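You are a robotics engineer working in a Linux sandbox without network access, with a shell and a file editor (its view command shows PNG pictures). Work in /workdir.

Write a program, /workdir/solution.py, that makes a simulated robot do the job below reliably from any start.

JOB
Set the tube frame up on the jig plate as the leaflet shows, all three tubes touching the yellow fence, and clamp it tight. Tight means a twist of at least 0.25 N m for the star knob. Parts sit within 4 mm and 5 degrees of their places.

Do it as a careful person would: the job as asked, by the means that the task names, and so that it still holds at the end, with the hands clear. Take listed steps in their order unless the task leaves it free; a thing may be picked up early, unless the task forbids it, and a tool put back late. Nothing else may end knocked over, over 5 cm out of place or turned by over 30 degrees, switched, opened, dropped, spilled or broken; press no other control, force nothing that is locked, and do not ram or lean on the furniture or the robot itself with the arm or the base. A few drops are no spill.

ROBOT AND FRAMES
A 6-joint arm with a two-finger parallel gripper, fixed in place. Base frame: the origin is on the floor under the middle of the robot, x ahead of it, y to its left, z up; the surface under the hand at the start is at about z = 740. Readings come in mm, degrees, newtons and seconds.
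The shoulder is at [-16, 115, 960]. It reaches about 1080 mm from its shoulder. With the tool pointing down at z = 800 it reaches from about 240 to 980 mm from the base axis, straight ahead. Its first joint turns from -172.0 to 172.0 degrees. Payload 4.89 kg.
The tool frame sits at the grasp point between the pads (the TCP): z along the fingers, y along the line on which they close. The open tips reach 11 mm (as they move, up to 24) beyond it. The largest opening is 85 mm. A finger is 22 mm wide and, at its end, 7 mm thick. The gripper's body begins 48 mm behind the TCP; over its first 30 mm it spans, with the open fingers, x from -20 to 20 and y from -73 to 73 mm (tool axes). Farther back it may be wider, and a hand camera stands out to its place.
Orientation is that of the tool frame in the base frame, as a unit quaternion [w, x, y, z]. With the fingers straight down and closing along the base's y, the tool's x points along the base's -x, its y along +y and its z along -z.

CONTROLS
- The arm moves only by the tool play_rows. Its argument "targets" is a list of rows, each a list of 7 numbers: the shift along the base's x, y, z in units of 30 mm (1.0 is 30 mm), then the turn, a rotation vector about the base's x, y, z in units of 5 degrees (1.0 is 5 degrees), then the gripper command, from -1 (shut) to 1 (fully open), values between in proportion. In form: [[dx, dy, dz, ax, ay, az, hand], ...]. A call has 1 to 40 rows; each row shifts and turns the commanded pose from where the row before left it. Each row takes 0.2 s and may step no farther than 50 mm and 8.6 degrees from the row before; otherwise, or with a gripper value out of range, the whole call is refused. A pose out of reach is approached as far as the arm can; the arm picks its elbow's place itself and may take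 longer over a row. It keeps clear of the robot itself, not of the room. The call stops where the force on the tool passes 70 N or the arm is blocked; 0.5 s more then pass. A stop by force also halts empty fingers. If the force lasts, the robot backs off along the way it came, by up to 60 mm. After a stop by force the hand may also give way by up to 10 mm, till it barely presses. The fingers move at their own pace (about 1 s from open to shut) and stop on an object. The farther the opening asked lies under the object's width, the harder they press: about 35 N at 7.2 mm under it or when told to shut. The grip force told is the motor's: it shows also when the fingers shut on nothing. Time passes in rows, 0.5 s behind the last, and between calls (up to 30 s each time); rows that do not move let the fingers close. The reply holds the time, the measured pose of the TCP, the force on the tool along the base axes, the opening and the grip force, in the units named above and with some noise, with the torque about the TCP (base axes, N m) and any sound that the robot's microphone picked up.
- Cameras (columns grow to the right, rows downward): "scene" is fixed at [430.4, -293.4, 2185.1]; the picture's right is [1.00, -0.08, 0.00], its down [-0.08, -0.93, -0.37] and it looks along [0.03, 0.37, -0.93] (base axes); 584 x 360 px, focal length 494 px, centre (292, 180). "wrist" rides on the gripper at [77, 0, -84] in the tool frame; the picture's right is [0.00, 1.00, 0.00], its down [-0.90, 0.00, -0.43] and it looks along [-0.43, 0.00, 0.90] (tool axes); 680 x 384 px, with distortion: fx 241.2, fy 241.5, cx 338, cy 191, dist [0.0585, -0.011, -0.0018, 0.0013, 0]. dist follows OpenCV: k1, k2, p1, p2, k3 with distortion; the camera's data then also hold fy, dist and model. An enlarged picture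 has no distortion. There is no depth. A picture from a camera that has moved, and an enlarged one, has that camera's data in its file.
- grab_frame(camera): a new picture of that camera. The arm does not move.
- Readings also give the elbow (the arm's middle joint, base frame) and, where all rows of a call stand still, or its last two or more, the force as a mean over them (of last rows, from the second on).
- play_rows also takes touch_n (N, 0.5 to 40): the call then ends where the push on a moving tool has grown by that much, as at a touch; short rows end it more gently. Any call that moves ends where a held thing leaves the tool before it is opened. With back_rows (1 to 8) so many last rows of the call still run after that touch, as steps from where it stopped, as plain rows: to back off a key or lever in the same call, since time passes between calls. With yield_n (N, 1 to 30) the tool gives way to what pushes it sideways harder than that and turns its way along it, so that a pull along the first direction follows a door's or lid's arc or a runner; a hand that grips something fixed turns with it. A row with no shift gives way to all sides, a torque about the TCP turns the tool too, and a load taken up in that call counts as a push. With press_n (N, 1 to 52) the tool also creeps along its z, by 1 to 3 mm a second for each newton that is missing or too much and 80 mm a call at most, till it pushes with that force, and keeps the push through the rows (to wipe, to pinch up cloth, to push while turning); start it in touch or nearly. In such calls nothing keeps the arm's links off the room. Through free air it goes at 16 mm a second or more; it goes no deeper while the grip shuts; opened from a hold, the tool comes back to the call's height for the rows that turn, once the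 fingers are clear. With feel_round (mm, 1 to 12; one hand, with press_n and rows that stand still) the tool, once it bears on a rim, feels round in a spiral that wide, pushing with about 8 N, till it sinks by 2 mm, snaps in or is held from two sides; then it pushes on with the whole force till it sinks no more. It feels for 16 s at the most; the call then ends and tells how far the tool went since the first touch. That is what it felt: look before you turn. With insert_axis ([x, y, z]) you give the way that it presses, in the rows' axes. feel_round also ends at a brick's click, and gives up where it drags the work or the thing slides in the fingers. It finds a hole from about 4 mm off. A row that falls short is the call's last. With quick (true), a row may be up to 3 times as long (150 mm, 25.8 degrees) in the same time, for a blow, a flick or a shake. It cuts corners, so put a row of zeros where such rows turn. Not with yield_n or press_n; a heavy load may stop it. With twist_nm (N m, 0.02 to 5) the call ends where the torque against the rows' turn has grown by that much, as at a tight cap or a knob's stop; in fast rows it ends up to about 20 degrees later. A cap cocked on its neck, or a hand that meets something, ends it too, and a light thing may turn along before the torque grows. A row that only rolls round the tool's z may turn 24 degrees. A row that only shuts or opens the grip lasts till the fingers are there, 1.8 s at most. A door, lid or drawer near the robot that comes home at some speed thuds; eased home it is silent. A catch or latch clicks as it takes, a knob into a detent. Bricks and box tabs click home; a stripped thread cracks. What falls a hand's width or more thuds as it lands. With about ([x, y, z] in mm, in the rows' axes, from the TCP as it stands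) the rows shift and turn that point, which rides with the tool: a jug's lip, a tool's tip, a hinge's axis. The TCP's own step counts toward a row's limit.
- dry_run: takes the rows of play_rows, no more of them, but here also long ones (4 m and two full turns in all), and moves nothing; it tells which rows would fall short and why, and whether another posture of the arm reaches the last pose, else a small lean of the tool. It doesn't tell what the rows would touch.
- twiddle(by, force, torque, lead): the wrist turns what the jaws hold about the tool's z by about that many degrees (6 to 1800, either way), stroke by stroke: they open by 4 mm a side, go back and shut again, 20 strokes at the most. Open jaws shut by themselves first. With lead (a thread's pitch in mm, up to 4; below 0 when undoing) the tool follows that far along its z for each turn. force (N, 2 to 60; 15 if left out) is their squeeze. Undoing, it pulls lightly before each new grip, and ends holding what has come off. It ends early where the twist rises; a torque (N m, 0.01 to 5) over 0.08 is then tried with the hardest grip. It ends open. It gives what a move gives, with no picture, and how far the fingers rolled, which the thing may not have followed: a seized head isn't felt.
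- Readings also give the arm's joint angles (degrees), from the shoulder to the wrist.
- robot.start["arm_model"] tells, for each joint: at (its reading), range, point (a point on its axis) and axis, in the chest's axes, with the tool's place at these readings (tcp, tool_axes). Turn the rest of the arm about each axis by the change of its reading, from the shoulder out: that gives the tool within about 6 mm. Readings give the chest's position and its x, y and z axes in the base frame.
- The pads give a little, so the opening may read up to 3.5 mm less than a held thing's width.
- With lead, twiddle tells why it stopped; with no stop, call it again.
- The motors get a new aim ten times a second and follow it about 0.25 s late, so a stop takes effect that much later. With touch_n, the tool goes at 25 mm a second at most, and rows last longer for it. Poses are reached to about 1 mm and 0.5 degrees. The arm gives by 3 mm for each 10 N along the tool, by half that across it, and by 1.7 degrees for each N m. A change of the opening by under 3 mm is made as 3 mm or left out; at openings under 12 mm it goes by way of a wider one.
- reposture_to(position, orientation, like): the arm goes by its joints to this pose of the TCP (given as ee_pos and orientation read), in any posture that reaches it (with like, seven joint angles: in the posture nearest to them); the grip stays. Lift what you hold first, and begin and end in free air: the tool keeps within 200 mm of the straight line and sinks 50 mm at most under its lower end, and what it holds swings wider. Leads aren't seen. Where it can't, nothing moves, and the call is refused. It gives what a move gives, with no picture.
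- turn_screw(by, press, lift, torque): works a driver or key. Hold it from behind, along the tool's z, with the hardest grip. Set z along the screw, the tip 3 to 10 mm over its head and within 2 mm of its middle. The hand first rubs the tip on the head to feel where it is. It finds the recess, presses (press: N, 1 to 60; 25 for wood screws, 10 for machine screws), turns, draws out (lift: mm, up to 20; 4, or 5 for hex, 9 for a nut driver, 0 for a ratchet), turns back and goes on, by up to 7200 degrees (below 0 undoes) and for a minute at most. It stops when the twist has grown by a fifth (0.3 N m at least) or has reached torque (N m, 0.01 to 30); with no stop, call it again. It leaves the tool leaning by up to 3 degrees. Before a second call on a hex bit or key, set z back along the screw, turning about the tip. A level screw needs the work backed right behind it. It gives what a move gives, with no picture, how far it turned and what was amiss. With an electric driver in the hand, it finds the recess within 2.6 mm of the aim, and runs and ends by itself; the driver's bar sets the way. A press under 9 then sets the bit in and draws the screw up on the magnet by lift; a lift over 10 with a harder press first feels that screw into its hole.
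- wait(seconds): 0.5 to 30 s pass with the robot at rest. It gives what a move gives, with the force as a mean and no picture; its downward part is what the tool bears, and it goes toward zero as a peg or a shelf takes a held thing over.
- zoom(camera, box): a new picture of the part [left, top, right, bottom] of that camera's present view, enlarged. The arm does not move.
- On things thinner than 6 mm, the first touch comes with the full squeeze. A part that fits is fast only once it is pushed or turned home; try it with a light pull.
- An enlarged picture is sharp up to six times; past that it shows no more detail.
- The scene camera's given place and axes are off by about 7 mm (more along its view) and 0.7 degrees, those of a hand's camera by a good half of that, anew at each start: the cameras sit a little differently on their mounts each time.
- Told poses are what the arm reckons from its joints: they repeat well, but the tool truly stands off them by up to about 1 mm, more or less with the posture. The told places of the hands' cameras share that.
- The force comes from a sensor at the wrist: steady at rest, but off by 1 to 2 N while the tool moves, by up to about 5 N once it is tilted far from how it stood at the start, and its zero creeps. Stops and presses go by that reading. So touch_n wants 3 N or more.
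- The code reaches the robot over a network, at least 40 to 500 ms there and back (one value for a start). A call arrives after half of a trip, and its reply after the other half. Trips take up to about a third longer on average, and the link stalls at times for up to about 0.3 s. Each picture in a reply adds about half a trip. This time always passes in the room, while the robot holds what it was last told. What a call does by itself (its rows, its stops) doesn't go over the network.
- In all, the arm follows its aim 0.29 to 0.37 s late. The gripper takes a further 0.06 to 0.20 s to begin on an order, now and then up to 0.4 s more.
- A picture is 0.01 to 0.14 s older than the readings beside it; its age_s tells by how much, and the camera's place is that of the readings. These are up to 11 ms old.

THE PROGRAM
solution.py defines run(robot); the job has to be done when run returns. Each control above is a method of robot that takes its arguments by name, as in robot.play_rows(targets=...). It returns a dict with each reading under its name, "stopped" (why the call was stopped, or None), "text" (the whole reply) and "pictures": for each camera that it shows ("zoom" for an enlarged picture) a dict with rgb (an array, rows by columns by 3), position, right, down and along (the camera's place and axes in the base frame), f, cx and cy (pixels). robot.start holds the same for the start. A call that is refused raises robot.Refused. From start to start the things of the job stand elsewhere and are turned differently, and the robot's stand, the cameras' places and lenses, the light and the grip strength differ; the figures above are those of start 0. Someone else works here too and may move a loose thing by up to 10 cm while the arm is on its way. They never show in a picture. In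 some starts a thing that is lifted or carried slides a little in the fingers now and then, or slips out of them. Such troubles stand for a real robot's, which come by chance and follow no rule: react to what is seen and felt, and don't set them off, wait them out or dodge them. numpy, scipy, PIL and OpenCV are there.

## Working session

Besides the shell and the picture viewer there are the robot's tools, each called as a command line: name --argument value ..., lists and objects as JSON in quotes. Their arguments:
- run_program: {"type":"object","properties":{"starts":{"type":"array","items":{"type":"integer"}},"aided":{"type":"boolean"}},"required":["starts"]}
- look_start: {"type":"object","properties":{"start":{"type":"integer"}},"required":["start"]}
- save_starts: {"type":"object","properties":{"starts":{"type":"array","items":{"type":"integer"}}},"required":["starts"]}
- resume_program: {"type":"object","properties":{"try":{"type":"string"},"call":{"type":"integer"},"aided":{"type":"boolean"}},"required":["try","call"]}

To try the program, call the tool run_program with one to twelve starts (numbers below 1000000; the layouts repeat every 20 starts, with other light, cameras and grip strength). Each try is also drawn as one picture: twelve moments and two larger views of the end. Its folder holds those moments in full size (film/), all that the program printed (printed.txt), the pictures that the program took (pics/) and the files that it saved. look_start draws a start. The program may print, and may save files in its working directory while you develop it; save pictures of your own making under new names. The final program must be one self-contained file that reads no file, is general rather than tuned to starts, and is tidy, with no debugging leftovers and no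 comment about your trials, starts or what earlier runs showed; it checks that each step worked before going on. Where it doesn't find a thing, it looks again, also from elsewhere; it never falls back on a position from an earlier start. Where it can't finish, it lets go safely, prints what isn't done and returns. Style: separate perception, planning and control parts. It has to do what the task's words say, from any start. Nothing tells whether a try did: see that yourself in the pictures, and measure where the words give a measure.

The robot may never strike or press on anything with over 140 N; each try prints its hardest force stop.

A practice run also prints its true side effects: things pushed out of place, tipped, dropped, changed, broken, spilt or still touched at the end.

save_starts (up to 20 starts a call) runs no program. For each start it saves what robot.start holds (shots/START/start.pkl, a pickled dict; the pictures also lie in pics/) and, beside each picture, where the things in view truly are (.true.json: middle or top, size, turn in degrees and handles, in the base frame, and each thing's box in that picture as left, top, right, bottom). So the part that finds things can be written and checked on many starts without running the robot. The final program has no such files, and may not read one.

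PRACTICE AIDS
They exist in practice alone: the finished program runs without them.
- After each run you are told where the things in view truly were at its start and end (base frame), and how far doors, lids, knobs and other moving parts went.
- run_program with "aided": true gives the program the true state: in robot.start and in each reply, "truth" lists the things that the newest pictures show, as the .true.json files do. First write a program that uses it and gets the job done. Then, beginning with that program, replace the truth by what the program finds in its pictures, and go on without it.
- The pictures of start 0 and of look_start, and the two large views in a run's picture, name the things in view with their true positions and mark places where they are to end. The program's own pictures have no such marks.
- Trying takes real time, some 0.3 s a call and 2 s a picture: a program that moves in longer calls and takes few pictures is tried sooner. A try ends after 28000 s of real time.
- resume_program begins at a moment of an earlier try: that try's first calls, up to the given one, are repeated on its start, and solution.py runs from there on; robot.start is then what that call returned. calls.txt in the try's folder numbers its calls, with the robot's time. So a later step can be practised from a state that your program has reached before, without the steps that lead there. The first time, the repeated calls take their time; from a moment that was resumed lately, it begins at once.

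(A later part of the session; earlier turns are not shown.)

View /workdir/v.png

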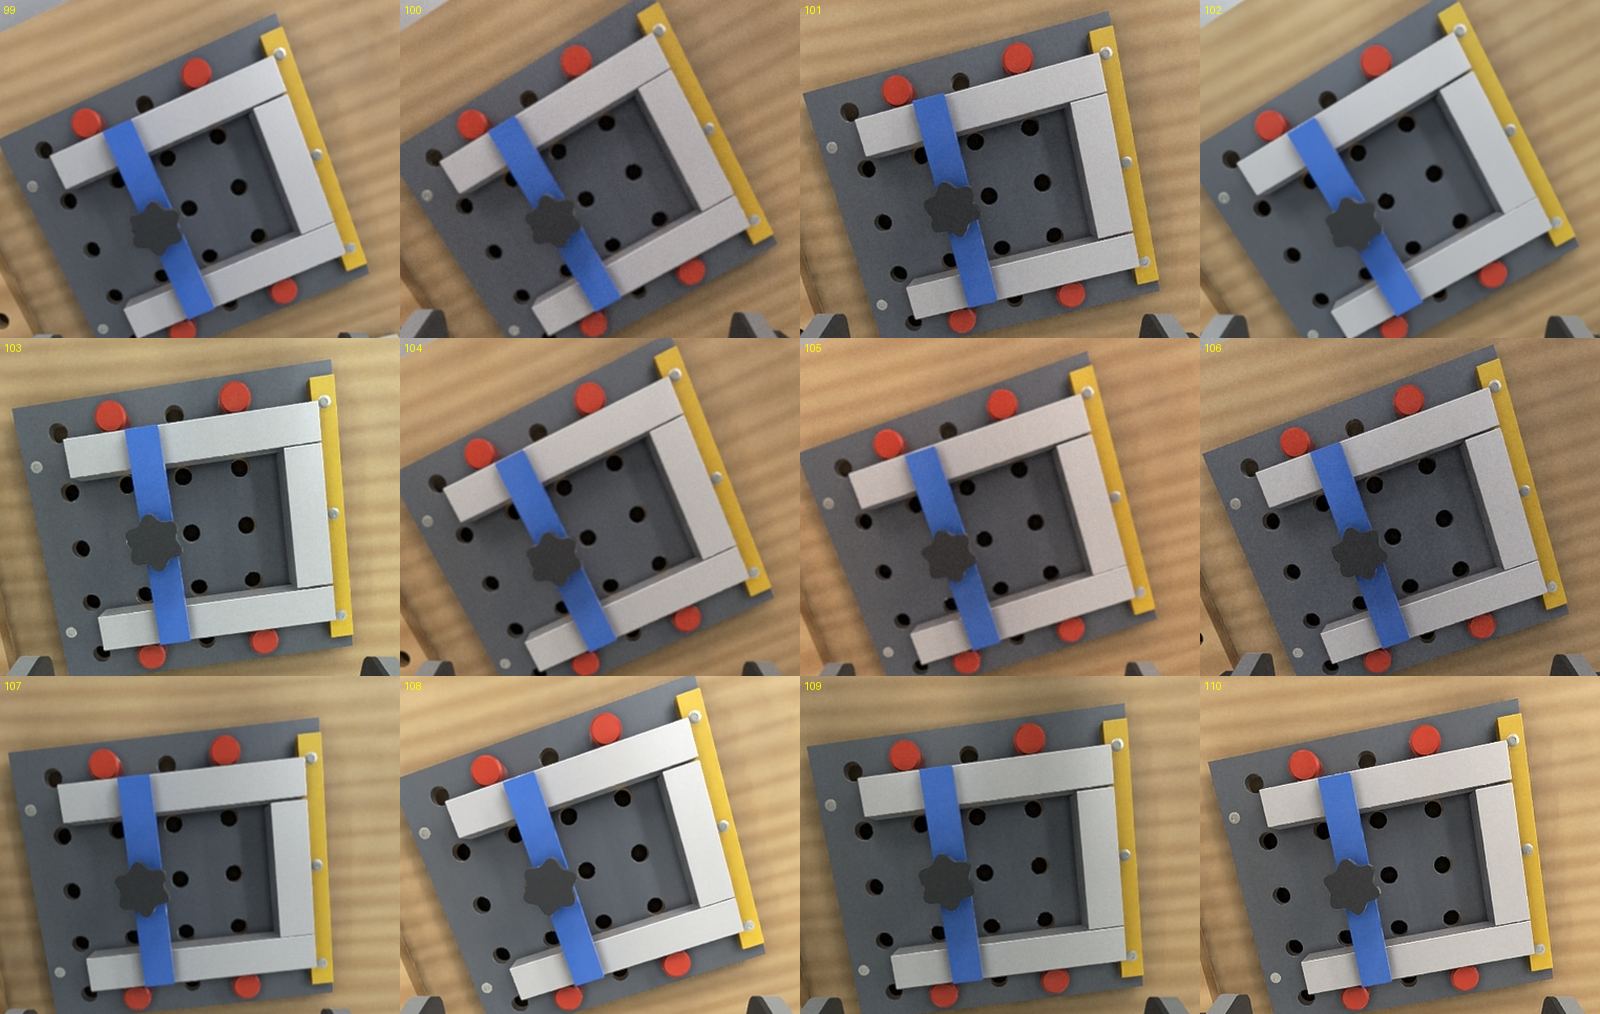

